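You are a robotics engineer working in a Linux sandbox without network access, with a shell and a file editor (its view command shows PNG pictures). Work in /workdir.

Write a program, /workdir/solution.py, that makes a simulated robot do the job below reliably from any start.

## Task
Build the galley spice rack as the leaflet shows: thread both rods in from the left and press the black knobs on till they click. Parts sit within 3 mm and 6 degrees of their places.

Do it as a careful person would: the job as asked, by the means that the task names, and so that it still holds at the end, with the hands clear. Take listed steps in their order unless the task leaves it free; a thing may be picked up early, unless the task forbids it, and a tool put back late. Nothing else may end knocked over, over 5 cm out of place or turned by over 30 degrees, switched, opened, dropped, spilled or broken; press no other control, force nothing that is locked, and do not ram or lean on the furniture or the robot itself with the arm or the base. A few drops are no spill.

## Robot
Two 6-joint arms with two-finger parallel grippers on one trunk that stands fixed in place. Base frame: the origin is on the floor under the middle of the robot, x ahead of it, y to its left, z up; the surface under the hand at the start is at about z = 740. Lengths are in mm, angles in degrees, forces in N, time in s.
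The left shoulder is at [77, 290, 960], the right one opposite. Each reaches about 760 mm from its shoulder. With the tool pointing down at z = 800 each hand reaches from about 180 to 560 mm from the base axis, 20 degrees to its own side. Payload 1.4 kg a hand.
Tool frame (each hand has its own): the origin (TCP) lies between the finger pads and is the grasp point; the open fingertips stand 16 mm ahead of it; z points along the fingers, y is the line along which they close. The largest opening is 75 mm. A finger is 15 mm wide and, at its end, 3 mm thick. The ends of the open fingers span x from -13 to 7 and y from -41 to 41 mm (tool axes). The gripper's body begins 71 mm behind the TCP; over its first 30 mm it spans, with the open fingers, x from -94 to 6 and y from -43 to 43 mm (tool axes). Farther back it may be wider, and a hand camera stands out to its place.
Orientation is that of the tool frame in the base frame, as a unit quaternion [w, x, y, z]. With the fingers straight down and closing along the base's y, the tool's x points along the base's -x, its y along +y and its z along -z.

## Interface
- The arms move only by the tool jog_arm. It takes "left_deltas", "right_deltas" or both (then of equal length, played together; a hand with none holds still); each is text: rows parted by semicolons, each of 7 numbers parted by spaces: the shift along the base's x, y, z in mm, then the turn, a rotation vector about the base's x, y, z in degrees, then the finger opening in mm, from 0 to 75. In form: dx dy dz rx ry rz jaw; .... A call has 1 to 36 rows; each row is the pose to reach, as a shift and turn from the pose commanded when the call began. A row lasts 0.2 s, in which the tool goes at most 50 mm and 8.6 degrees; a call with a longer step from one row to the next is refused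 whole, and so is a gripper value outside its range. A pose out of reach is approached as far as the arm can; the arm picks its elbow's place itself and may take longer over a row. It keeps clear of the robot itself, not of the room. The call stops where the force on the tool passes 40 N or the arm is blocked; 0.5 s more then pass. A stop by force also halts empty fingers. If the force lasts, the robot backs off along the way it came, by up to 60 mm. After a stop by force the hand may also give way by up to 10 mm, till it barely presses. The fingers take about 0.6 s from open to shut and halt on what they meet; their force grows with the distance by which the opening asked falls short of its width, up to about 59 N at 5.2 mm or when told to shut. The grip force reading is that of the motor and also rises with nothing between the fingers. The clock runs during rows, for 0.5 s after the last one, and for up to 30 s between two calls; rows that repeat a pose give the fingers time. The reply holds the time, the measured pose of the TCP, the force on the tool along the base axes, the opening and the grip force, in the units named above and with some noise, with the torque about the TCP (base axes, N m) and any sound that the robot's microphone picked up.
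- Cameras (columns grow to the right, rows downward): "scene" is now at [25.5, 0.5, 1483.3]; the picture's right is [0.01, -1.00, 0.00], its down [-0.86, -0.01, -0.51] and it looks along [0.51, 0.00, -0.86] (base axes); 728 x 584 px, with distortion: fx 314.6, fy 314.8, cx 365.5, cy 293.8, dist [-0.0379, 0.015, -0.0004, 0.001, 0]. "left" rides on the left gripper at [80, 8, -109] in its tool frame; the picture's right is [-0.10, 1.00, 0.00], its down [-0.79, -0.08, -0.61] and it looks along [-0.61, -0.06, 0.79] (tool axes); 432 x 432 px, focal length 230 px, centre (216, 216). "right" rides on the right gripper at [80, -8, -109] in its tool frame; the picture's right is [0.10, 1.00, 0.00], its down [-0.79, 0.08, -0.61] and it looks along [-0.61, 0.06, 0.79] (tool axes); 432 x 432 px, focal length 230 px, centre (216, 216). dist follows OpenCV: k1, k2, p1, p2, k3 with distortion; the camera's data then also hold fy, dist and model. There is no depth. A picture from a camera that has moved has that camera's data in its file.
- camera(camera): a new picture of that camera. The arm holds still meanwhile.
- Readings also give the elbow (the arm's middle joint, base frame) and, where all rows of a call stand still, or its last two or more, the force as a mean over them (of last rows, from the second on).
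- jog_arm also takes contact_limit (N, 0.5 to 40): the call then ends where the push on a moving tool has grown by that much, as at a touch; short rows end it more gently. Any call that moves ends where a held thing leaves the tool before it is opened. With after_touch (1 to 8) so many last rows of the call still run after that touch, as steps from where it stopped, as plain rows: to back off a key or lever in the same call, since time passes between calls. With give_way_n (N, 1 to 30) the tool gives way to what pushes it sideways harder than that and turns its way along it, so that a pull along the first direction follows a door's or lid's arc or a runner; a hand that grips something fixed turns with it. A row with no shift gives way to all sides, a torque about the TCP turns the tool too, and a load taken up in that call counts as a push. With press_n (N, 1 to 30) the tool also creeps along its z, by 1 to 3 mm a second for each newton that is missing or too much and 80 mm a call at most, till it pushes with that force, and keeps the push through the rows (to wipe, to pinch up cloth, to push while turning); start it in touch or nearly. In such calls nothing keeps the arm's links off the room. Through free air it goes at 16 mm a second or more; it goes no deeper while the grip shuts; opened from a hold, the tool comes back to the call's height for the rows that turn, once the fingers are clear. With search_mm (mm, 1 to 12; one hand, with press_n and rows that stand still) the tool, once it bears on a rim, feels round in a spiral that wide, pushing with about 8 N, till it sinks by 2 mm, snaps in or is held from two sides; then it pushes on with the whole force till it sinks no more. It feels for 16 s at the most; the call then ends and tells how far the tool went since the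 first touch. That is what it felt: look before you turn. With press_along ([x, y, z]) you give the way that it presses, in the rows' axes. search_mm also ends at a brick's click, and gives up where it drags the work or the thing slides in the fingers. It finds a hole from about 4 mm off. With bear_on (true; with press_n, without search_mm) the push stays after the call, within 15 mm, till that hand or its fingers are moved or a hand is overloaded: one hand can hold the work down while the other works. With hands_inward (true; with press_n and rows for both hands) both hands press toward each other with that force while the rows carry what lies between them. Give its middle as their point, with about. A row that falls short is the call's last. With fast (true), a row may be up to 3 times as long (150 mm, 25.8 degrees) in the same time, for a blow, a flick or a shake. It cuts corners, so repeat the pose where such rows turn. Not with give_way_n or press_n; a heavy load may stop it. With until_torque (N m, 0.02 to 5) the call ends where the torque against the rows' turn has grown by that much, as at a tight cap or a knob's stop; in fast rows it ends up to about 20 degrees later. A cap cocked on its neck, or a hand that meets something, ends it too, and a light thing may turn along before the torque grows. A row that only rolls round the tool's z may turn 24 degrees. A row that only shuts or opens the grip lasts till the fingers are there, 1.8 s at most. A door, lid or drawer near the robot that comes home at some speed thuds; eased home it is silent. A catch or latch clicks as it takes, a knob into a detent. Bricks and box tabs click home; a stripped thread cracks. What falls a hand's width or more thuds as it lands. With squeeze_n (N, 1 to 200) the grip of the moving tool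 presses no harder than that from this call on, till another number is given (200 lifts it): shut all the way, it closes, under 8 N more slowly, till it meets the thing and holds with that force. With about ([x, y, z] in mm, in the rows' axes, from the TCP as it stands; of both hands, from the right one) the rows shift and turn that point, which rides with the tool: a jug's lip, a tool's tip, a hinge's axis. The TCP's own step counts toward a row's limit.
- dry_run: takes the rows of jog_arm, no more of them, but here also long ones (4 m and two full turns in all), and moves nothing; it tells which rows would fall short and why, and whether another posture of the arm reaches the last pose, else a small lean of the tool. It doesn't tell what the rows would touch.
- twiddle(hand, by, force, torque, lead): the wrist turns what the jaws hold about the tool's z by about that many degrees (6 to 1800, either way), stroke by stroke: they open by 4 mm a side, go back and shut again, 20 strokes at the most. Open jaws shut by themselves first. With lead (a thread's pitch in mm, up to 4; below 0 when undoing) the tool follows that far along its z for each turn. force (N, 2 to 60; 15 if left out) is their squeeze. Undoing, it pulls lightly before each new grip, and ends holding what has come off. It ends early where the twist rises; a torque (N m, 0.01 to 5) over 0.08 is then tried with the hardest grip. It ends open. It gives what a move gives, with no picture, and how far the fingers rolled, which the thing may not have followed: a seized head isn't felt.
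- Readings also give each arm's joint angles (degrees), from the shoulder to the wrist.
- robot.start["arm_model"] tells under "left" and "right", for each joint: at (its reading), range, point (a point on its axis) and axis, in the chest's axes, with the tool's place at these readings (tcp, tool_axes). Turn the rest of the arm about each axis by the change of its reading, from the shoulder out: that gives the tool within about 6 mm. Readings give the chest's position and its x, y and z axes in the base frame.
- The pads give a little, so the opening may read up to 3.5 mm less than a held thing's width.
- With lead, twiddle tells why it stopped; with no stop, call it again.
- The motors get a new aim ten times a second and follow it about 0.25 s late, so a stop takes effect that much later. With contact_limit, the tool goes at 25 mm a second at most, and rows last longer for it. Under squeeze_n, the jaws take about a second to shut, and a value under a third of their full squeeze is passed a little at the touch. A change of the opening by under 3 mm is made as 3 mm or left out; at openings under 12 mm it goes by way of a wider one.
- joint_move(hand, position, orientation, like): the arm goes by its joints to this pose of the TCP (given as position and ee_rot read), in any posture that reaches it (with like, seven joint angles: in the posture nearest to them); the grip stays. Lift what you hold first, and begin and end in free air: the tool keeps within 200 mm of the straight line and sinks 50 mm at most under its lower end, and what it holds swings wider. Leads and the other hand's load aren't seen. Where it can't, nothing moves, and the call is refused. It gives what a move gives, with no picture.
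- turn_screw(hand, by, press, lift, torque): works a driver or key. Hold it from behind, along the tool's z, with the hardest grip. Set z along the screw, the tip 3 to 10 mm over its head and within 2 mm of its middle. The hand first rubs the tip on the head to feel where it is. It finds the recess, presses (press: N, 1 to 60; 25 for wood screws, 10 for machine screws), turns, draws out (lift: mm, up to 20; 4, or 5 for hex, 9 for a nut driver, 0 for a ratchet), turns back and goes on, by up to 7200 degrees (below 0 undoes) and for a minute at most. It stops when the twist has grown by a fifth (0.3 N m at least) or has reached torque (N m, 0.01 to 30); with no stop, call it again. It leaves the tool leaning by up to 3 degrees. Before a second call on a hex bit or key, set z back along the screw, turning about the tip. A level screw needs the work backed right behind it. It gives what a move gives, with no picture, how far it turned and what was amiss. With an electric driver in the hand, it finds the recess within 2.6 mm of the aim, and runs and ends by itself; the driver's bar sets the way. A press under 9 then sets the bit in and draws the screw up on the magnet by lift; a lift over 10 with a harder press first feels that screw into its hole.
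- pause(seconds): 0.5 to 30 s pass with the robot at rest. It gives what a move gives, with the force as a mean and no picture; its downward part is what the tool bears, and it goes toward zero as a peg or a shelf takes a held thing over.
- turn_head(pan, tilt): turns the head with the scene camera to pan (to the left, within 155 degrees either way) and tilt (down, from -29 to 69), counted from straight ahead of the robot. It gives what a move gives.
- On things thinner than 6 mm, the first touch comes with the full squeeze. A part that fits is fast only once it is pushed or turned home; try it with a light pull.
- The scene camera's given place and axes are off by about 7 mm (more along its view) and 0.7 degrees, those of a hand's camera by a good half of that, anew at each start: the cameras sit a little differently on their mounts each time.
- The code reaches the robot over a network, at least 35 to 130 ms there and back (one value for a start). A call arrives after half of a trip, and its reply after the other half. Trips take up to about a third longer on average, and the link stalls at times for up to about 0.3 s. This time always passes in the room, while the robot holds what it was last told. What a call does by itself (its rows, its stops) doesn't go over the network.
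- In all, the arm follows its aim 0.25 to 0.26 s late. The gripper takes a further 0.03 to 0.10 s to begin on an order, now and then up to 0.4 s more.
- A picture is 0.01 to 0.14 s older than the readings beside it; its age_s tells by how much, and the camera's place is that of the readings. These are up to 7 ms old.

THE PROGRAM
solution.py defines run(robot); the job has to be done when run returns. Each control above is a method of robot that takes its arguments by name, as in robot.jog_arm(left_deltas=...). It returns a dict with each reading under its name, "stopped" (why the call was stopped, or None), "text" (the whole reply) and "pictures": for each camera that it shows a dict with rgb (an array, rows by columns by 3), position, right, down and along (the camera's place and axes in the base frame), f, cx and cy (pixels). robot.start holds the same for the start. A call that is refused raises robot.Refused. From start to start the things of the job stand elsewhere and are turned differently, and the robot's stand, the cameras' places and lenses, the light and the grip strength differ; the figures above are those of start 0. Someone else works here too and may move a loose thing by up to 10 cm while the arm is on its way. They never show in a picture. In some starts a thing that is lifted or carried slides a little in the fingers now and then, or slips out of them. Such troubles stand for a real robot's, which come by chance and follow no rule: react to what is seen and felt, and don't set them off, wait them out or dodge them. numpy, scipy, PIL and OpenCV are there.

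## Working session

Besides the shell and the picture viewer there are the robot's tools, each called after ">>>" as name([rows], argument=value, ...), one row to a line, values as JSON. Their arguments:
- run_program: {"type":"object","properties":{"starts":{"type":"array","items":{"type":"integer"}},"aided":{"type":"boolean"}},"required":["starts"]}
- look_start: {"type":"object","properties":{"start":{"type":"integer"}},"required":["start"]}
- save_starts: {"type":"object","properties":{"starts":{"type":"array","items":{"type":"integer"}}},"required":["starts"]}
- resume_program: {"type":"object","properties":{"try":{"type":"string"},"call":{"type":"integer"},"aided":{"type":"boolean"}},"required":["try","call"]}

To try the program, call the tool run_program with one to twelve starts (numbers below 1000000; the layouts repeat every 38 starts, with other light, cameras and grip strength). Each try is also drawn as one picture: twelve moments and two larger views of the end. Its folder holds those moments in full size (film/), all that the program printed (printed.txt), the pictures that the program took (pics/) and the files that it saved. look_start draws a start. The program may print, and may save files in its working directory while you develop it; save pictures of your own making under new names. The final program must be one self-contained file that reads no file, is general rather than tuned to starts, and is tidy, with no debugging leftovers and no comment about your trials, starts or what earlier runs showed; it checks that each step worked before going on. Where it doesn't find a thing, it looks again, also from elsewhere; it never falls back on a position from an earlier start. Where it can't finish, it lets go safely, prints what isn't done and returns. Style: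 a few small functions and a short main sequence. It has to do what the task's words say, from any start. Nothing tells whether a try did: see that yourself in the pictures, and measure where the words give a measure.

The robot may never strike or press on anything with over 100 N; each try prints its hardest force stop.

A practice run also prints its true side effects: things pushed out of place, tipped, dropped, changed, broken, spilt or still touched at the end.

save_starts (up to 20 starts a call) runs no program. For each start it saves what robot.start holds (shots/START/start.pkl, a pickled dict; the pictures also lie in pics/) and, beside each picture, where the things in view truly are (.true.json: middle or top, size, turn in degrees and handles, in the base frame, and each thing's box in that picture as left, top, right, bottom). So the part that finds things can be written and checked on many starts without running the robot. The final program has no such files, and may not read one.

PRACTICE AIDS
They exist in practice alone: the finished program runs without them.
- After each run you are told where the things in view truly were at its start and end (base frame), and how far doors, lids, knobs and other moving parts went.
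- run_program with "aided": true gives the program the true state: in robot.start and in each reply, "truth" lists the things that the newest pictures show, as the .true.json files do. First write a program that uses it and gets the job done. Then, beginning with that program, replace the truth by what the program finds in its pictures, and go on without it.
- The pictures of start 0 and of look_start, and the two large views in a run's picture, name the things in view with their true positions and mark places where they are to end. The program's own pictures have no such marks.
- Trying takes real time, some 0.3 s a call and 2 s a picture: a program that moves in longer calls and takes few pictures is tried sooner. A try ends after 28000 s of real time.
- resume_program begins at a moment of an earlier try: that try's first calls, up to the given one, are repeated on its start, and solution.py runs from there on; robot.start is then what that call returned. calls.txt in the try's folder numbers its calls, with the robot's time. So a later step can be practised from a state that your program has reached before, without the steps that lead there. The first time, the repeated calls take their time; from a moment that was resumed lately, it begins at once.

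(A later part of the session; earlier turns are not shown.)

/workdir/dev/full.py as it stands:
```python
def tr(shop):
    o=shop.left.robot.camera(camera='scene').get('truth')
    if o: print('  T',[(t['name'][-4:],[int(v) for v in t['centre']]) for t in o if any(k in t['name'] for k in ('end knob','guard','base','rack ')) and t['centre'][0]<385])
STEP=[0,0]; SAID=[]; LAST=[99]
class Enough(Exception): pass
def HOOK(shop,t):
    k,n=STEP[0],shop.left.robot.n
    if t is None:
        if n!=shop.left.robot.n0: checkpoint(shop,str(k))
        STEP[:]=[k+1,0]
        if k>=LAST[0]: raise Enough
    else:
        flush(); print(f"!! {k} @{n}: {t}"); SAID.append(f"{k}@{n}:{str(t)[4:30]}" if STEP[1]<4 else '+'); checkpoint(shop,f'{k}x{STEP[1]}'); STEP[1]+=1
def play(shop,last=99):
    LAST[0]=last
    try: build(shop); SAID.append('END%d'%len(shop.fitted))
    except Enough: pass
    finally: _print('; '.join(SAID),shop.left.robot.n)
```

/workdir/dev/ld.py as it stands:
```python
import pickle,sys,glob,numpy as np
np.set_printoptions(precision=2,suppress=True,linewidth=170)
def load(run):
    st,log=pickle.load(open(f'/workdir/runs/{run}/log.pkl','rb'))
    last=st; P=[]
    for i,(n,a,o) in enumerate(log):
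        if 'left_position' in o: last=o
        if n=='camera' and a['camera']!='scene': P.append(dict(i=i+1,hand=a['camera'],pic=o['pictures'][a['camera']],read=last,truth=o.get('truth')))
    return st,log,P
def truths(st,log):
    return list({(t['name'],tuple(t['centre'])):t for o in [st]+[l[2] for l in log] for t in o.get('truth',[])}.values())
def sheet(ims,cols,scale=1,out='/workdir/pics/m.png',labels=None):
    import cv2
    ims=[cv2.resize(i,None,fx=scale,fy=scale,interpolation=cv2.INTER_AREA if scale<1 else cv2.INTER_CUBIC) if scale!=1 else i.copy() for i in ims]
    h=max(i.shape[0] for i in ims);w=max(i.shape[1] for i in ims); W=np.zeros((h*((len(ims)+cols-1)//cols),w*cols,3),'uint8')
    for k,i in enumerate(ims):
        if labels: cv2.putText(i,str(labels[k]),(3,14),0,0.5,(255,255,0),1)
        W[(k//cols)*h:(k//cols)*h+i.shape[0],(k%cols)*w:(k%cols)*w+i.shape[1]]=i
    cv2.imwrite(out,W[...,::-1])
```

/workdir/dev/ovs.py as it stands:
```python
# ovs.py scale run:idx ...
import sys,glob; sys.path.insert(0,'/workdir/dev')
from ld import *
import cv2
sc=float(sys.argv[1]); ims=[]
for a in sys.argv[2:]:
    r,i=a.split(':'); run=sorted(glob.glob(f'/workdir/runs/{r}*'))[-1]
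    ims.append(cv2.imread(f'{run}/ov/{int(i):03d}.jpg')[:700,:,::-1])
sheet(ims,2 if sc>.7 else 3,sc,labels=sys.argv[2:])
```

>>> run_program(starts=[23,24,25,26,27,28,29,30], aided=true)

```text
start 23: the program ran to its end; ended at 1526 s after 662 calls; force stops 0; side effects: none; picture: runs/086_start23/film.png
truly, at the start (base frame, mm): spice rack base middle [364.0, 44.0, 749.0], turned 7.0 degrees; rack upright middle [376.0, 278.0, 797.0], turned -65.0 degrees; rack upright middle [398.0, 231.0, 797.0], turned -65.0 degrees; rack upright middle [420.0, 184.0, 797.0], turned -65.0 degrees; rack back board middle [556.0, 221.0, 788.0], turned -98.0 degrees; guard rail rod middle [557.0, -102.0, 761.0], turned -79.0 degrees; guard rail rod middle [604.0, -93.0, 761.0], turned -79.0 degrees; rail end knob middle [430.0, -109.0, 750.0], turned 59.0 degrees; rail end knob middle [381.0, -232.0, 750.0], turned 74.0 degrees; upright holder middle [391.0, 228.0, 751.0], turned -65.0 degrees; back board holder middle [556.0, 221.0, 752.0], turned -98.0 degrees; battery gauge middle [480.0, 440.0, 759.0], turned -90.0 degrees; power outlet middle [565.0, 380.0, 760.0], turned -90.0 degrees
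truly, at the end (base frame, mm): spice rack base middle [306.0, -23.0, 749.0], turned -86.0 degrees; rack upright middle [313.0, -123.0, 793.0], turned -87.0 degrees; rack upright middle [300.0, 76.0, 793.0], turned -86.0 degrees; rack upright middle [307.0, -23.0, 792.0], turned -86.0 degrees; rack back board middle [335.0, -21.0, 801.0], turned -86.0 degrees; guard rail rod middle [279.0, -28.0, 785.0], turned -176.0 degrees; guard rail rod middle [279.0, -28.0, 817.0], turned -176.0 degrees; rail end knob middle [286.0, -140.0, 817.0], turned 3.0 degrees; rail end knob middle [286.0, -140.0, 785.0], turned 3.0 degrees; upright holder middle [391.0, 227.0, 751.0], turned -64.0 degrees; battery gauge middle [480.0, 440.0, 759.0], turned -90.0 degrees; power outlet middle [565.0, 380.0, 760.0], turned -90.0 degrees; charging outlet middle [565.0, 450.0, 760.0], turned -90.0 degrees; back board holder middle [556.0, 221.0, 752.0], turned -96.0 degrees; switch panel middle [520.0, 635.0, 765.0], turned -90.0 degrees
DROP; 2@190:base is not where it was; 2@255:base is not where it was; DROP; DROP; 5@368:rod is not where it was; DROP; 7@462:rod is not where it was; END8 662

start 24: the program ran to its end; ended at 1477 s after 451 calls; force stops 0; side effects: none; picture: runs/086_start24/film.png
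truly, at the start (base frame, mm): spice rack base middle [440.0, -15.0, 749.0], turned -167.0 degrees; rack upright middle [522.0, 239.0, 797.0], turned -127.0 degrees; rack upright middle [490.0, 198.0, 797.0], turned -127.0 degrees; rack upright middle [459.0, 156.0, 797.0], turned -127.0 degrees; rack back board middle [622.0, 105.0, 788.0], turned -93.0 degrees; guard rail rod middle [611.0, -165.0, 761.0], turned -94.0 degrees; guard rail rod middle [659.0, -169.0, 761.0], turned -94.0 degrees; rail end knob middle [495.0, -147.0, 750.0], turned 78.0 degrees; rail end knob middle [395.0, -158.0, 750.0], turned 53.0 degrees; battery gauge middle [480.0, 440.0, 759.0], turned -90.0 degrees; rail rest middle [635.0, -165.0, 751.0], turned -94.0 degrees; charging outlet middle [565.0, 450.0, 760.0], turned -90.0 degrees; switch panel middle [520.0, 635.0, 765.0], turned -90.0 degrees; power outlet middle [565.0, 380.0, 760.0], turned -90.0 degrees; upright holder middle [485.0, 202.0, 751.0], turned -127.0 degrees; dimmer unit middle [640.0, 450.0, 762.0], turned -90.0 degrees
truly, at the end (base frame, mm): spice rack base middle [323.0, 1.0, 749.0], turned -90.0 degrees; rack upright middle [324.0, 1.0, 792.0], turned -90.0 degrees; rack upright middle [406.0, 17.0, 797.0], turned -90.0 degrees; rack upright middle [324.0, -99.0, 792.0], turned -90.0 degrees; rack back board middle [622.0, 105.0, 788.0], turned -93.0 degrees; guard rail rod middle [611.0, -165.0, 761.0], turned -94.0 degrees; guard rail rod middle [659.0, -169.0, 761.0], turned -94.0 degrees; rail end knob middle [495.0, -147.0, 750.0], turned 78.0 degrees; rail end knob middle [395.0, -158.0, 750.0], turned 53.0 degrees; power outlet middle [565.0, 380.0, 760.0], turned -90.0 degrees; battery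 gauge middle [480.0, 440.0, 759.0], turned -90.0 degrees; charging outlet middle [565.0, 450.0, 760.0], turned -90.0 degrees; dimmer unit middle [640.0, 450.0, 762.0], turned -90.0 degrees; back board holder middle [622.0, 105.0, 752.0], turned -93.0 degrees; upright holder middle [399.0, 17.0, 751.0], turned -90.0 degrees; switch panel middle [520.0, 635.0, 765.0], turned -90.0 degrees
DROP; 1@126:base is not where it was; DROP; 2@177:upright is not where it wa; 3@225:upright is not where it wa; 3@258:and can take the upright; 3@288:upright is not where it wa; 3@309:and can take the upright; +; +; +; +; + 451

start 25: the program ran to its end; ended at 1544 s after 676 calls; force stops 0; side effects: none; picture: runs/086_start25/film.png
truly, at the start (base frame, mm): spice rack base middle [443.0, -88.0, 749.0], turned -40.0 degrees; rack upright middle [505.0, 211.0, 797.0], turned -109.0 degrees; rack upright middle [488.0, 162.0, 797.0], turned -109.0 degrees; rack upright middle [471.0, 113.0, 797.0], turned -109.0 degrees; rack back board middle [631.0, 12.0, 788.0], turned -98.0 degrees; guard rail rod middle [600.0, -248.0, 761.0], turned -90.0 degrees; guard rail rod middle [648.0, -248.0, 761.0], turned -90.0 degrees; rail end knob middle [362.0, -262.0, 750.0], turned 95.0 degrees; rail end knob middle [521.0, -285.0, 750.0], turned 125.0 degrees; upright holder middle [481.0, 164.0, 751.0], turned -109.0 degrees; battery gauge middle [480.0, 340.0, 759.0], turned -90.0 degrees; rail rest middle [624.0, -245.0, 751.0], turned -90.0 degrees; power outlet middle [565.0, 280.0, 760.0], turned -90.0 degrees; back board holder middle [631.0, 12.0, 752.0], turned -98.0 degrees; charging outlet middle [565.0, 350.0, 760.0], turned -90.0 degrees; dimmer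 knob middle [640.0, 280.0, 750.0], turned -90.0 degrees
truly, at the end (base frame, mm): spice rack base middle [315.0, -30.0, 749.0], turned -91.0 degrees; rack upright middle [315.0, -130.0, 792.0], turned -91.0 degrees; rack upright middle [316.0, -30.0, 792.0], turned -91.0 degrees; rack upright middle [317.0, 70.0, 793.0], turned -90.0 degrees; rack back board middle [344.0, -30.0, 801.0], turned -91.0 degrees; guard rail rod middle [288.0, -33.0, 785.0], turned -1.0 degrees; guard rail rod middle [288.0, -32.0, 817.0], turned 179.0 degrees; rail end knob middle [287.0, -145.0, 785.0], turned 179.0 degrees; rail end knob middle [287.0, -145.0, 817.0], turned 167.0 degrees; battery gauge middle [480.0, 340.0, 759.0], turned -90.0 degrees; charging outlet middle [565.0, 350.0, 760.0], turned -90.0 degrees; switch panel middle [520.0, 535.0, 765.0], turned -90.0 degrees; upright holder middle [481.0, 164.0, 751.0], turned -109.0 degrees; power outlet middle [565.0, 280.0, 760.0], turned -90.0 degrees; dimmer unit middle [640.0, 350.0, 762.0], turned -90.0 degrees; dimmer knob middle [640.0, 280.0, 750.0], turned -90.0 degrees
1@121:upright doesn't go into it; 1@140:upright doesn't go into it; DROP; 5@307:rod is not where it was; DROP; 7@438:rod is not where it was; 10@612:knob is not where it was; END8 676

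start 26: the program ran to its end; ended at 1152 s after 522 calls; force stops 0; side effects: none; picture: runs/086_start26/film.png
truly, at the start (base frame, mm): spice rack base middle [339.0, -84.0, 749.0], turned 27.0 degrees; rack upright middle [318.0, 235.0, 797.0], turned -68.0 degrees; rack upright middle [338.0, 187.0, 797.0], turned -68.0 degrees; rack upright middle [358.0, 138.0, 797.0], turned -68.0 degrees; rack back board middle [509.0, 149.0, 788.0], turned -92.0 degrees; guard rail rod middle [562.0, -167.0, 761.0], turned -77.0 degrees; guard rail rod middle [609.0, -157.0, 761.0], turned -77.0 degrees; rail end knob middle [499.0, -278.0, 750.0], turned 120.0 degrees; rail end knob middle [501.0, -222.0, 750.0], turned 106.0 degrees; upright holder middle [332.0, 184.0, 751.0], turned -68.0 degrees; back board holder middle [509.0, 149.0, 752.0], turned -92.0 degrees; power outlet middle [515.0, 330.0, 760.0], turned -90.0 degrees; battery gauge middle [430.0, 390.0, 759.0], turned -90.0 degrees; charging outlet middle [515.0, 400.0, 760.0], turned -90.0 degrees; dimmer knob middle [590.0, 330.0, 750.0], turned -90.0 degrees; rail rest middle [585.0, -160.0, 751.0], turned -77.0 degrees
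truly, at the end (base frame, mm): spice rack base middle [332.0, -86.0, 749.0], turned -83.0 degrees; rack upright middle [321.0, 13.0, 792.0], turned -83.0 degrees; rack upright middle [333.0, -86.0, 792.0], turned -83.0 degrees; rack upright middle [345.0, -186.0, 792.0], turned -83.0 degrees; rack back board middle [361.0, -83.0, 801.0], turned -83.0 degrees; guard rail rod middle [305.0, -92.0, 785.0], turned -173.0 degrees; guard rail rod middle [305.0, -92.0, 817.0], turned -173.0 degrees; rail end knob middle [319.0, -203.0, 817.0], turned -176.0 degrees; rail end knob middle [319.0, -204.0, 785.0], turned -175.0 degrees; battery gauge middle [430.0, 390.0, 759.0], turned -90.0 degrees; upright holder middle [331.0, 184.0, 751.0], turned -68.0 degrees; charging outlet middle [515.0, 400.0, 760.0], turned -90.0 degrees; power outlet middle [515.0, 330.0, 760.0], turned -90.0 degrees; switch panel middle [470.0, 585.0, 765.0], turned -90.0 degrees; dimmer unit middle [590.0, 400.0, 762.0], turned -90.0 degrees; dimmer knob middle [590.0, 330.0, 750.0], turned -90.0 degrees
1@124:upright doesn't go into it; DROP; 5@259:rod is not where it was; 7@356:rod is not where it was; END8 522

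start 27: the program ran to its end; ended at 1750 s after 780 calls; force stops 0; side effects: none; picture: runs/086_start27/film.png
truly, at the start (base frame, mm): spice rack base middle [405.0, -65.0, 749.0], turned -113.0 degrees; rack upright middle [504.0, 263.0, 797.0], turned -103.0 degrees; rack upright middle [492.0, 213.0, 797.0], turned -103.0 degrees; rack upright middle [481.0, 162.0, 797.0], turned -103.0 degrees; rack back board middle [604.0, 113.0, 788.0], turned -100.0 degrees; guard rail rod middle [579.0, -240.0, 761.0], turned -97.0 degrees; guard rail rod middle [627.0, -246.0, 761.0], turned -97.0 degrees; rail end knob middle [447.0, -237.0, 750.0], turned 68.0 degrees; rail end knob middle [523.0, -256.0, 750.0], turned 102.0 degrees; battery gauge middle [480.0, 390.0, 759.0], turned -90.0 degrees; switch panel middle [520.0, 585.0, 765.0], turned -90.0 degrees; charging outlet middle [565.0, 400.0, 760.0], turned -90.0 degrees; power outlet middle [565.0, 330.0, 760.0], turned -90.0 degrees; upright holder middle [485.0, 214.0, 751.0], turned -103.0 degrees; dimmer unit middle [640.0, 400.0, 762.0], turned -90.0 degrees
truly, at the end (base frame, mm): spice rack base middle [295.0, 0.0, 749.0], turned -87.0 degrees; rack upright middle [304.0, -155.0, 755.0], turned 93.0 degrees; rack upright middle [291.0, 99.0, 793.0], turned -87.0 degrees; rack upright middle [296.0, 0.0, 792.0], turned -87.0 degrees; rack back board middle [324.0, 1.0, 801.0], turned 92.0 degrees; guard rail rod middle [268.0, -3.0, 785.0], turned -176.0 degrees; guard rail rod middle [268.0, -5.0, 817.0], turned -177.0 degrees; rail end knob middle [273.0, -116.0, 784.0], turned 106.0 degrees; rail end knob middle [274.0, -118.0, 816.0], turned 85.0 degrees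; battery gauge middle [480.0, 390.0, 759.0], turned -90.0 degrees; upright holder middle [485.0, 214.0, 751.0], turned -103.0 degrees; charging outlet middle [565.0, 400.0, 760.0], turned -90.0 degrees; power outlet middle [565.0, 330.0, 760.0], turned -90.0 degrees; switch panel middle [520.0, 585.0, 765.0], turned -90.0 degrees; dimmer unit middle [640.0, 400.0, 762.0], turned -90.0 degrees; dimmer knob middle [640.0, 330.0, 750.0], turned -90.0 degrees
2@168:base is not where it was; 3@225:upright doesn't go into it; DROP; 4@339:back board misses its slot; 4@397:back board misses its slot; DROP; 5@443:rod is not where it was; DROP; 7@555:rod is not where it was; END8 780

start 28: the program ran to its end; ended at 1388 s after 600 calls; force stops 0; side effects: none; picture: runs/086_start28/film.png
truly, at the start (base frame, mm): spice rack base middle [361.0, -80.0, 749.0], turned 36.0 degrees; rack upright middle [447.0, 208.0, 797.0], turned -84.0 degrees; rack upright middle [452.0, 156.0, 797.0], turned -84.0 degrees; rack upright middle [458.0, 104.0, 797.0], turned -84.0 degrees; rack back board middle [676.0, 7.0, 788.0], turned -92.0 degrees; guard rail rod middle [582.0, -293.0, 761.0], turned -78.0 degrees; guard rail rod middle [629.0, -283.0, 761.0], turned -78.0 degrees; rail end knob middle [395.0, -284.0, 750.0], turned 82.0 degrees; rail end knob middle [496.0, -388.0, 750.0], turned 91.0 degrees; battery gauge middle [480.0, 340.0, 759.0], turned -90.0 degrees; switch panel middle [520.0, 535.0, 765.0], turned -90.0 degrees; charging outlet middle [565.0, 350.0, 760.0], turned -90.0 degrees; power outlet middle [565.0, 280.0, 760.0], turned -90.0 degrees; upright holder middle [445.0, 155.0, 751.0], turned -84.0 degrees; dimmer unit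 middle [640.0, 350.0, 762.0], turned -90.0 degrees; dimmer knob middle [640.0, 280.0, 750.0], turned -90.0 degrees
truly, at the end (base frame, mm): spice rack base middle [312.0, -12.0, 749.0], turned -85.0 degrees; rack upright middle [320.0, -111.0, 792.0], turned -86.0 degrees; rack upright middle [305.0, 87.0, 793.0], turned -85.0 degrees; rack upright middle [313.0, -12.0, 792.0], turned -86.0 degrees; rack back board middle [341.0, -10.0, 801.0], turned -86.0 degrees; guard rail rod middle [285.0, -16.0, 785.0], turned 4.0 degrees; guard rail rod middle [285.0, -16.0, 817.0], turned 4.0 degrees; rail end knob middle [293.0, -129.0, 785.0], turned -176.0 degrees; rail end knob middle [293.0, -129.0, 817.0], turned 178.0 degrees; battery gauge middle [480.0, 340.0, 759.0], turned -90.0 degrees; upright holder middle [445.0, 156.0, 751.0], turned -84.0 degrees; switch panel middle [520.0, 535.0, 765.0], turned -90.0 degrees; charging outlet middle [565.0, 350.0, 760.0], turned -90.0 degrees; power outlet middle [565.0, 280.0, 760.0], turned -90.0 degrees; rail rest middle [601.0, -285.0, 751.0], turned -78.0 degrees; dimmer unit middle [640.0, 350.0, 762.0], turned -90.0 degrees
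DROP; 2@154:upright is not where it wa; DROP; 4@239:back board is not where it; DROP; 5@298:rod is not where it was; DROP; 7@408:rod is not where it was; END8 600

start 29: the program ran to its end; ended at 1416 s after 650 calls; force stops 0; side effects: none; picture: runs/086_start29/film.png
truly, at the start (base frame, mm): spice rack base middle [359.0, 43.0, 749.0], turned -22.0 degrees; rack upright middle [464.0, 324.0, 797.0], turned -76.0 degrees; rack upright middle [477.0, 273.0, 797.0], turned -76.0 degrees; rack upright middle [490.0, 223.0, 797.0], turned -76.0 degrees; rack back board middle [600.0, 241.0, 788.0], turned -72.0 degrees; guard rail rod middle [537.0, -134.0, 761.0], turned -101.0 degrees; guard rail rod middle [584.0, -143.0, 761.0], turned -100.0 degrees; rail end knob middle [399.0, -126.0, 750.0], turned 67.0 degrees; rail end knob middle [405.0, -218.0, 750.0], turned 57.0 degrees; battery gauge middle [430.0, 490.0, 759.0], turned -90.0 degrees; rail rest middle [561.0, -136.0, 751.0], turned -100.0 degrees; charging outlet middle [515.0, 500.0, 760.0], turned -90.0 degrees; power outlet middle [515.0, 430.0, 760.0], turned -90.0 degrees; switch panel middle [470.0, 685.0, 765.0], turned -90.0 degrees; upright holder middle [470.0, 272.0, 751.0], turned -76.0 degrees; dimmer unit middle [590.0, 500.0, 762.0], turned -90.0 degrees
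truly, at the end (base frame, mm): spice rack base middle [312.0, -17.0, 749.0], turned -89.0 degrees; rack upright middle [315.0, -117.0, 793.0], turned -90.0 degrees; rack upright middle [314.0, -17.0, 792.0], turned -90.0 degrees; rack upright middle [313.0, 82.0, 793.0], turned -89.0 degrees; rack back board middle [342.0, -18.0, 801.0], turned -90.0 degrees; guard rail rod middle [286.0, -20.0, 785.0], turned -180.0 degrees; guard rail rod middle [286.0, -22.0, 817.0], turned -180.0 degrees; rail end knob middle [286.0, -134.0, 817.0], turned -180.0 degrees; rail end knob middle [286.0, -132.0, 785.0], turned 178.0 degrees; battery gauge middle [430.0, 490.0, 759.0], turned -90.0 degrees; upright holder middle [470.0, 271.0, 751.0], turned -76.0 degrees; power outlet middle [515.0, 430.0, 760.0], turned -90.0 degrees; charging outlet middle [515.0, 500.0, 760.0], turned -90.0 degrees; dimmer knob middle [590.0, 430.0, 750.0], turned -90.0 degrees; dimmer unit middle [590.0, 500.0, 762.0], turned -90.0 degrees; back board holder middle [589.0, 234.0, 752.0], turned -73.0 degrees
DROP; DROP; DROP; 5@319:rod is not where it was; DROP; 7@423:rod is not where it was; END8 650

start 30: the program ran to its end; ended at 1348 s after 597 calls; force stops 0; side effects: none; picture: runs/086_start30/film.png
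truly, at the start (base frame, mm): spice rack base middle [362.0, -115.0, 749.0], turned 151.0 degrees; rack upright middle [505.0, 242.0, 797.0], turned -118.0 degrees; rack upright middle [480.0, 196.0, 797.0], turned -118.0 degrees; rack upright middle [455.0, 150.0, 797.0], turned -118.0 degrees; rack back board middle [618.0, 79.0, 788.0], turned -108.0 degrees; guard rail rod middle [528.0, -165.0, 761.0], turned -94.0 degrees; guard rail rod middle [575.0, -168.0, 761.0], turned -94.0 degrees; rail end knob middle [463.0, -258.0, 750.0], turned 95.0 degrees; rail end knob middle [322.0, -279.0, 750.0], turned 112.0 degrees; battery gauge middle [430.0, 390.0, 759.0], turned -90.0 degrees; charging outlet middle [515.0, 400.0, 760.0], turned -90.0 degrees; switch panel middle [470.0, 585.0, 765.0], turned -90.0 degrees; power outlet middle [515.0, 330.0, 760.0], turned -90.0 degrees; upright holder middle [474.0, 199.0, 751.0], turned -118.0 degrees; dimmer unit middle [590.0, 400.0, 762.0], turned -90.0 degrees; rail rest middle [552.0, -164.0, 751.0], turned -94.0 degrees
truly, at the end (base frame, mm): spice rack base middle [322.0, -17.0, 749.0], turned -88.0 degrees; rack upright middle [319.0, 82.0, 792.0], turned -88.0 degrees; rack upright middle [323.0, -17.0, 792.0], turned -88.0 degrees; rack upright middle [327.0, -117.0, 793.0], turned -88.0 degrees; rack back board middle [351.0, -16.0, 801.0], turned -88.0 degrees; guard rail rod middle [295.0, -20.0, 785.0], turned -178.0 degrees; guard rail rod middle [295.0, -21.0, 817.0], turned -178.0 degrees; rail end knob middle [299.0, -133.0, 785.0], turned -178.0 degrees; rail end knob middle [299.0, -134.0, 817.0], turned 0.0 degrees; battery gauge middle [430.0, 390.0, 759.0], turned -90.0 degrees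; charging outlet middle [515.0, 400.0, 760.0], turned -90.0 degrees; power outlet middle [515.0, 330.0, 760.0], turned -90.0 degrees; upright holder middle [474.0, 199.0, 751.0], turned -118.0 degrees; switch panel middle [470.0, 585.0, 765.0], turned -90.0 degrees; dimmer unit middle [590.0, 400.0, 762.0], turned -90.0 degrees; dimmer knob middle [590.0, 330.0, 750.0], turned -90.0 degrees
1@150:upright doesn't go into it; DROP; 2@185:upright is not where it wa; 4@278:back board is not where it; DROP; 5@336:rod is not where it was; END8 597
```

```bash
cd /workdir && awk '/^== 3 at/{f=1} /^== 4 at/{exit} f' runs/086_start27/log.txt | sed -e 's/  */ /g' | cut -c1-900; echo; awk '/^drop/{f=1} f' runs/086_start24/log.txt | grep -v "^==" | sed -e 's/  */ /g' | cut -c1-260 | head -32
```

```text
== 3 at call 247 t=543.2 cpu=69
[take back board left 14.71 1 [ -40. 0. 64. -178.46 0. 23.49]]
drop back board [ 627.57 119.18 782.51 13.65 -15.91 -102.4 ]
[poise 8 [1.2 1.6 0.4]]
[doubt 1.64]
[doubt 0.49] [poise 8 [ 2.4 -1.1 -0.4]] [at [-0.7 1.3 74.3] [ 0.1 -0.2 0.3]] [at [-1.4 1.8 52.3] [-0. -0. 0.4]] [poise 8 [ 1.4 -1.8 -0.2]] [at [ 0.9 1.6 45.9] [-0.2 0.5 0.2]] [at [ 0.5 2.5 47.6] [-0.1 0.1 0.3]] [poise 8 [ 1. -1.7 -0.5]] [at [ 0.8 2.2 45.6] [-0.3 0.5 0.1]] [at [ 1.3 2.6 47.5] [0.1 0.1 0.2]] [poise 8 [ 1.7 -2. 0.1]] [at [ 0.9 0.4 45.6] [-0.2 0.6 0.4]] [at [ 0.3 1.5 47.7] [ 0.2 -0.1 0.2]] [poise 8 [ 1.7 -1.5 -0.1]] [at [ 0.5 0.9 45.5] [-0.1 0.4 0.1]] [at [ 0.5 1.5 47.2] [0.1 0.1 0.2]] [at [-4.6 -0.8 96.3] [ 1. -1.1 0.2]]
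!! 4 @339: the back board misses its slots
== 4x0 at call 339 t=787.0 cpu=77
truth [([301.0, 4.0, 749.0], -90.0, 0), ([302.0, -96.0, 792.0], -90.0, 0), ([302.0, 104.0, 792.0], -90.0, 0), ([302.0, 5.0, 792.0], -90.0, 0), ([329.0, 13.0, 895.0], 90.0, 2)]
[doubt 1.42]
[doubt 0.49] [at [ 1.3 1.6 72.8] [-0.2 0.3 0. ]] [at [ 1.8 1.3 47.5] [-0.2 0.2 0. ]] [poise 8 [ 0.8 -1.7 0.1]] [at [ 7. 2.3 40.4] [-0.5 1.4 0.1]] [at [ 6.5 2.5 44.3] [ 0.3 0.2 -0.1]] [poise 8 [-0.1 2.7 0.2]] [at [ 1.3 0.2 39.7] [0.2 0.2 0.4]] [at [ 1.6 -1.5 46.3] [0.4 0.1 0.2]] [poise 8 [-0.6 0.6 -1.1]] [at [ 3.2 -0.8 39. ] [-0.1 0.4 0.3]] [at [ 3.4 -1.9 46.3] [0.3 0. 0.1]] [poise 8 [-0.7 2.8 0.7]] [at [ 2.2 -1.9 36.5] [0. 0.3 0.1]] [at [ 2.6 -2.7 49.9] [ 0.3 0. -0. ]] [at [ -5.1 -6.9 101.7] [ 1. -1.8 0.2]]
!! 4 @397: the back board misses its slots
== 4x1 at call 397 t=941.8 cpu=82
[doubt 2.06]
[doubt 0.5] [at [ 3.4 7.3 77.6] [-1.1 0.9 0.9]] [at [ 3.7 8.6 91.5] [-0.1 -0. 0. ]] [at [-0.4 1.1 71.7] [-0.2 0.1 -0.1]] [at [-0.4 1. 48.7] [-0.2 0.1 -0. ]] [at [-0.6 0.8 29.9] [-0. -0. 0.]] [at [-1.5 1.8 -1.1] [-0. -0. 0.2]]
[seated [ 0.66 0.2 0.37 0.49 0.43 -0.4 ]]

drop upright [ 458.39 160.4 793.81 -0.6 0.44 -126.46]
[doubt 8.28]
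[doubt 0.7]
!! 1 @126: the base is not where it was
truth [([318.0, 0.0, 749.0], -91.0, 0), ([317.0, -90.0, 809.0], -91.0, 7), ([622.0, 105.0, 788.0], -93.0, 0)]
[doubt 0.78]
[doubt 0.48] [poise 8 [ 2.4 -3. 1. ]] [at [-3.8 3. 13.2] [-5. -7.1 -0.3]] [at [-3.8 4.6 12.5] [-4.3 -3.4 0. ]] [at [-5.4 7.4 12.4] [-3.9 -3.2 0.6]] [at [-6.9 11.6 8.3] [-3.1 -2.9 0.5]] [at [-4.8 10.1 -0. ] [-0.7 -0.7 0.5]]
[seated [-0.31 0.37 -0.02 0.09 0.18 0.15]]
truth [([326.0, 3.0, 749.0], -91.0, 0), ([515.0, 233.0, 797.0], -125.0, 0), ([326.0, -97.0, 792.0], -91.0, 0), ([622.0, 105.0, 788.0], -93.0, 0)]
[take upright left 33.73 1 [ 0. -6. 66. -124.72 124.72 5.45]]
drop upright [ 486.84 197.08 805.19 -0.07 0.3 -123.53]
!! 2 @177: the upright is not where it was
truth [([326.0, 3.0, 749.0], -91.0, 0), ([515.0, 233.0, 797.0], -125.0, 0), ([486.0, 191.0, 797.0], -124.0, 0), ([326.0, -97.0, 792.0], -91.0, 0), ([622.0, 105.0, 788.0], -93.0, 0)]
 search upright[((0.29), (0.65), 37), ((0.29), (0.66), 37), ((0.29), (0.67), 35), ((0.27), (0.61), 37)]
[take upright left 33.47 1 [ 0. -6. 66. -122.05 122.05 10.68]]
[doubt 0.65]
[doubt 0.43] [at [ 1.2 -1.4 14. ] [4.6 6.8 0.4]] [at [ 1.5 -1.7 7. ] [3.8 3.5 0.2]] [at [ 0.7 -2.1 -0.4] [-0.2 0.2 0.2]]
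[seated [-0.19 0.3 -0.3 -0.43 0.04 -0.04]]
truth [([323.0, 1.0, 749.0], -90.0, 0), ([324.0, 1.0, 792.0], -90.0, 0), ([406.0, 17.0, 797.0], -90.0, 0), ([324.0, -99.0, 792.0], -90.0, 0), ([622.0, 105.0, 788.0], -93.0, 0)]
[take upright left -66.21 0 [ 0. 26. 12. 69.28 69.28 -69.28]]
!! 3 @225: the upright is not where it was
 search upright[((0.24), (0.65), 30), ((0.23), (0.64), 28), ((0.23), (0.6), 46), ((0.23), (0.64), 29)]
 search upright[((0.25), (0.57), 44), ((0.24), (0.58), 44), ((0.23), (0.59), 32), ((0.22), (0.51), 43)]
 search upright[((0.3), (0.62), 41), ((0.3), (0.61), 42), ((0.29), (0.62), 36), ((0.29), (0.62), 37)]
 search upright[((0.35), (0.63), 44), ((0.34), (0.62), 46), ((0.34), (0.63), 43), ((0.31), (0.52), 55)]
[take upright right -999.47 1 [ 0. -6. 0. -0. -0. -90.]] [take upright left -999.72 1 [ 0. -6. 0. 0. 0. 90.]]
!! 3 @258: no hand can take the upright
 search upright[((0.28), (0.67), 36), ((0.27), (0.64), 37), ((0.26), (0.63), 38), ((0.25), (0.6), 40)]
 search upright[((0.28), (0.62), 39), ((0.28), (0.61), 39), ((0.27), (0.64), 36), ((0.27), (0.61), 38)]
 search upright[((0.33), (0.66), 39), ((0.32), (0.65), 41), ((0.31), (0.6), 49), ((0.31), (0.63), 41)]
 search upright[((0.32), (0.6), 54), ((0.32), (0.61), 46), ((0.32), (0.62), 46), ((0.32), (0.62), 43)]
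[take upright right -81.3 0 [ 12.84 -6. -19.47 0. -70. 0. ]]
```

```bash
cd /workdir && ls runs/086_start24/ov | grep jpg | awk -F. '$1>177 && $1<226{printf $1" "}'; echo; ls runs/086_start27/ov | grep jpg | awk -F. '$1>250 && $1<425{printf $1" "}'; python3 dev/ovs.py 0.5 $(ls runs/086_start24/ov | grep jpg | awk -F. '$1>177 && $1<212{printf "086_start24:"$1" "}')
```

```text
182 185 188 190 200 203 206 217 223 225 
251 255 276 280 283 343 347 400 403 
```

View /workdir/pics/m.png

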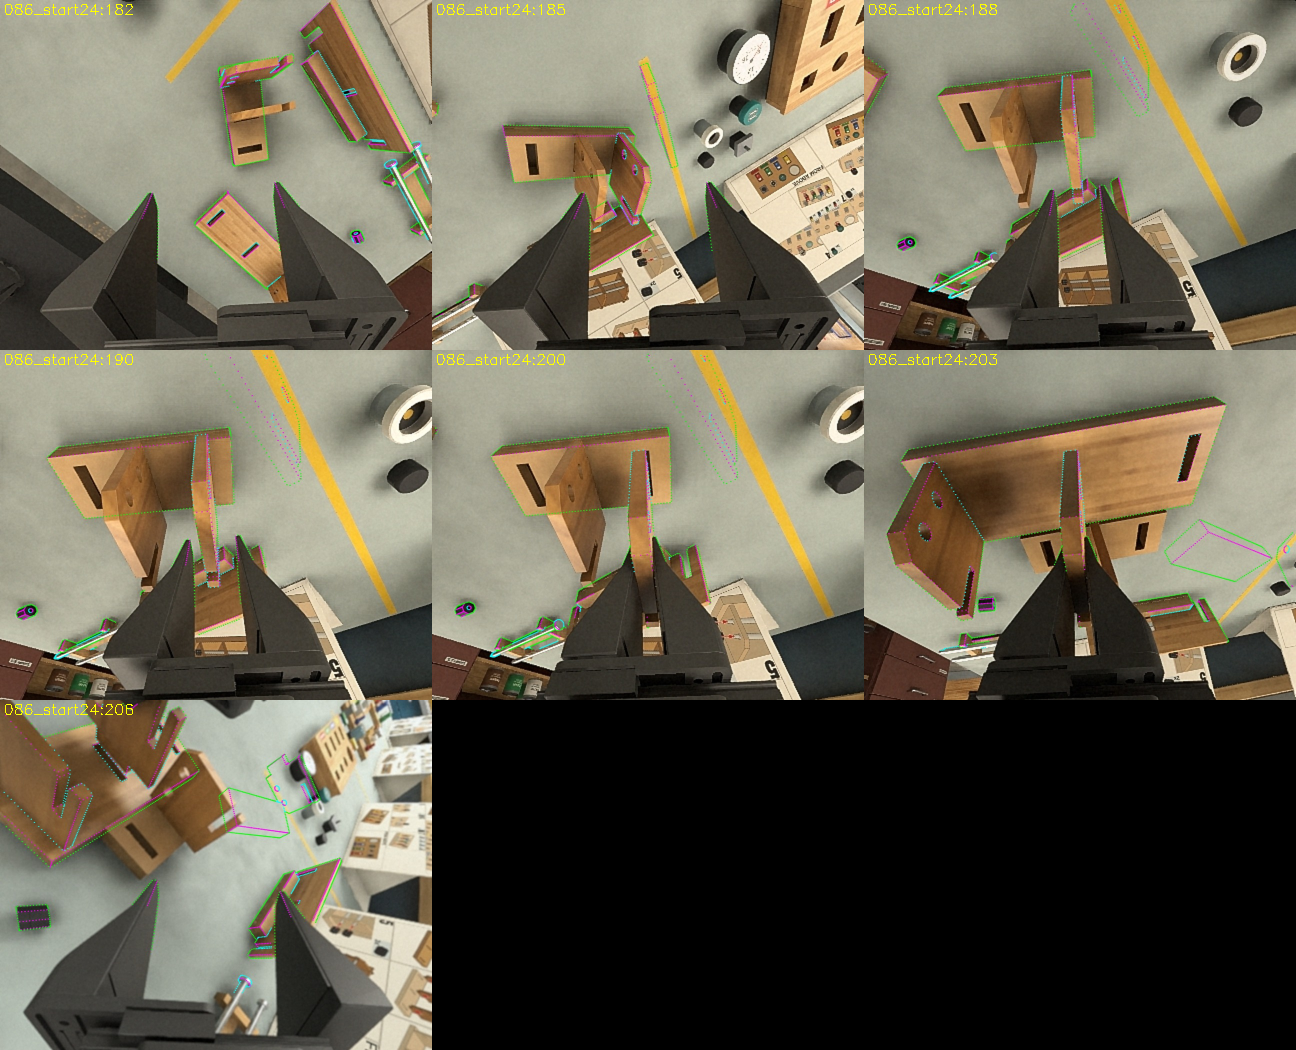

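```bash
cd /workdir; ls; wc -l src/*; cat final.sh mk.sh
```

```text
dev
final.sh
mk.sh
old
pics
runs
shots
solution.py
src
start0
tab.py
   165 src/a_core.py
   161 src/b_shapes.py
   168 src/c_look.py
   155 src/d_belief.py
    79 src/e_match.py
   161 src/f_world.py
   380 src/g_hand.py
   195 src/h_survey.py
   134 src/i_base.py
   139 src/j_plan.py
   206 src/k_take.py
   251 src/l_fit.py
    95 src/m_job.py
  2289 total
#!/bin/bash
cd /workdir; cat src/[a-y]_*.py | grep -v -E '^\s*(LOG\b|HOOK\()' > solution.py; python3 dev/lint.py solution.py
#!/bin/bash
cd /workdir; cat src/[a-y]_*.py dev/dv.py dev/full.py $1 > solution.py
```

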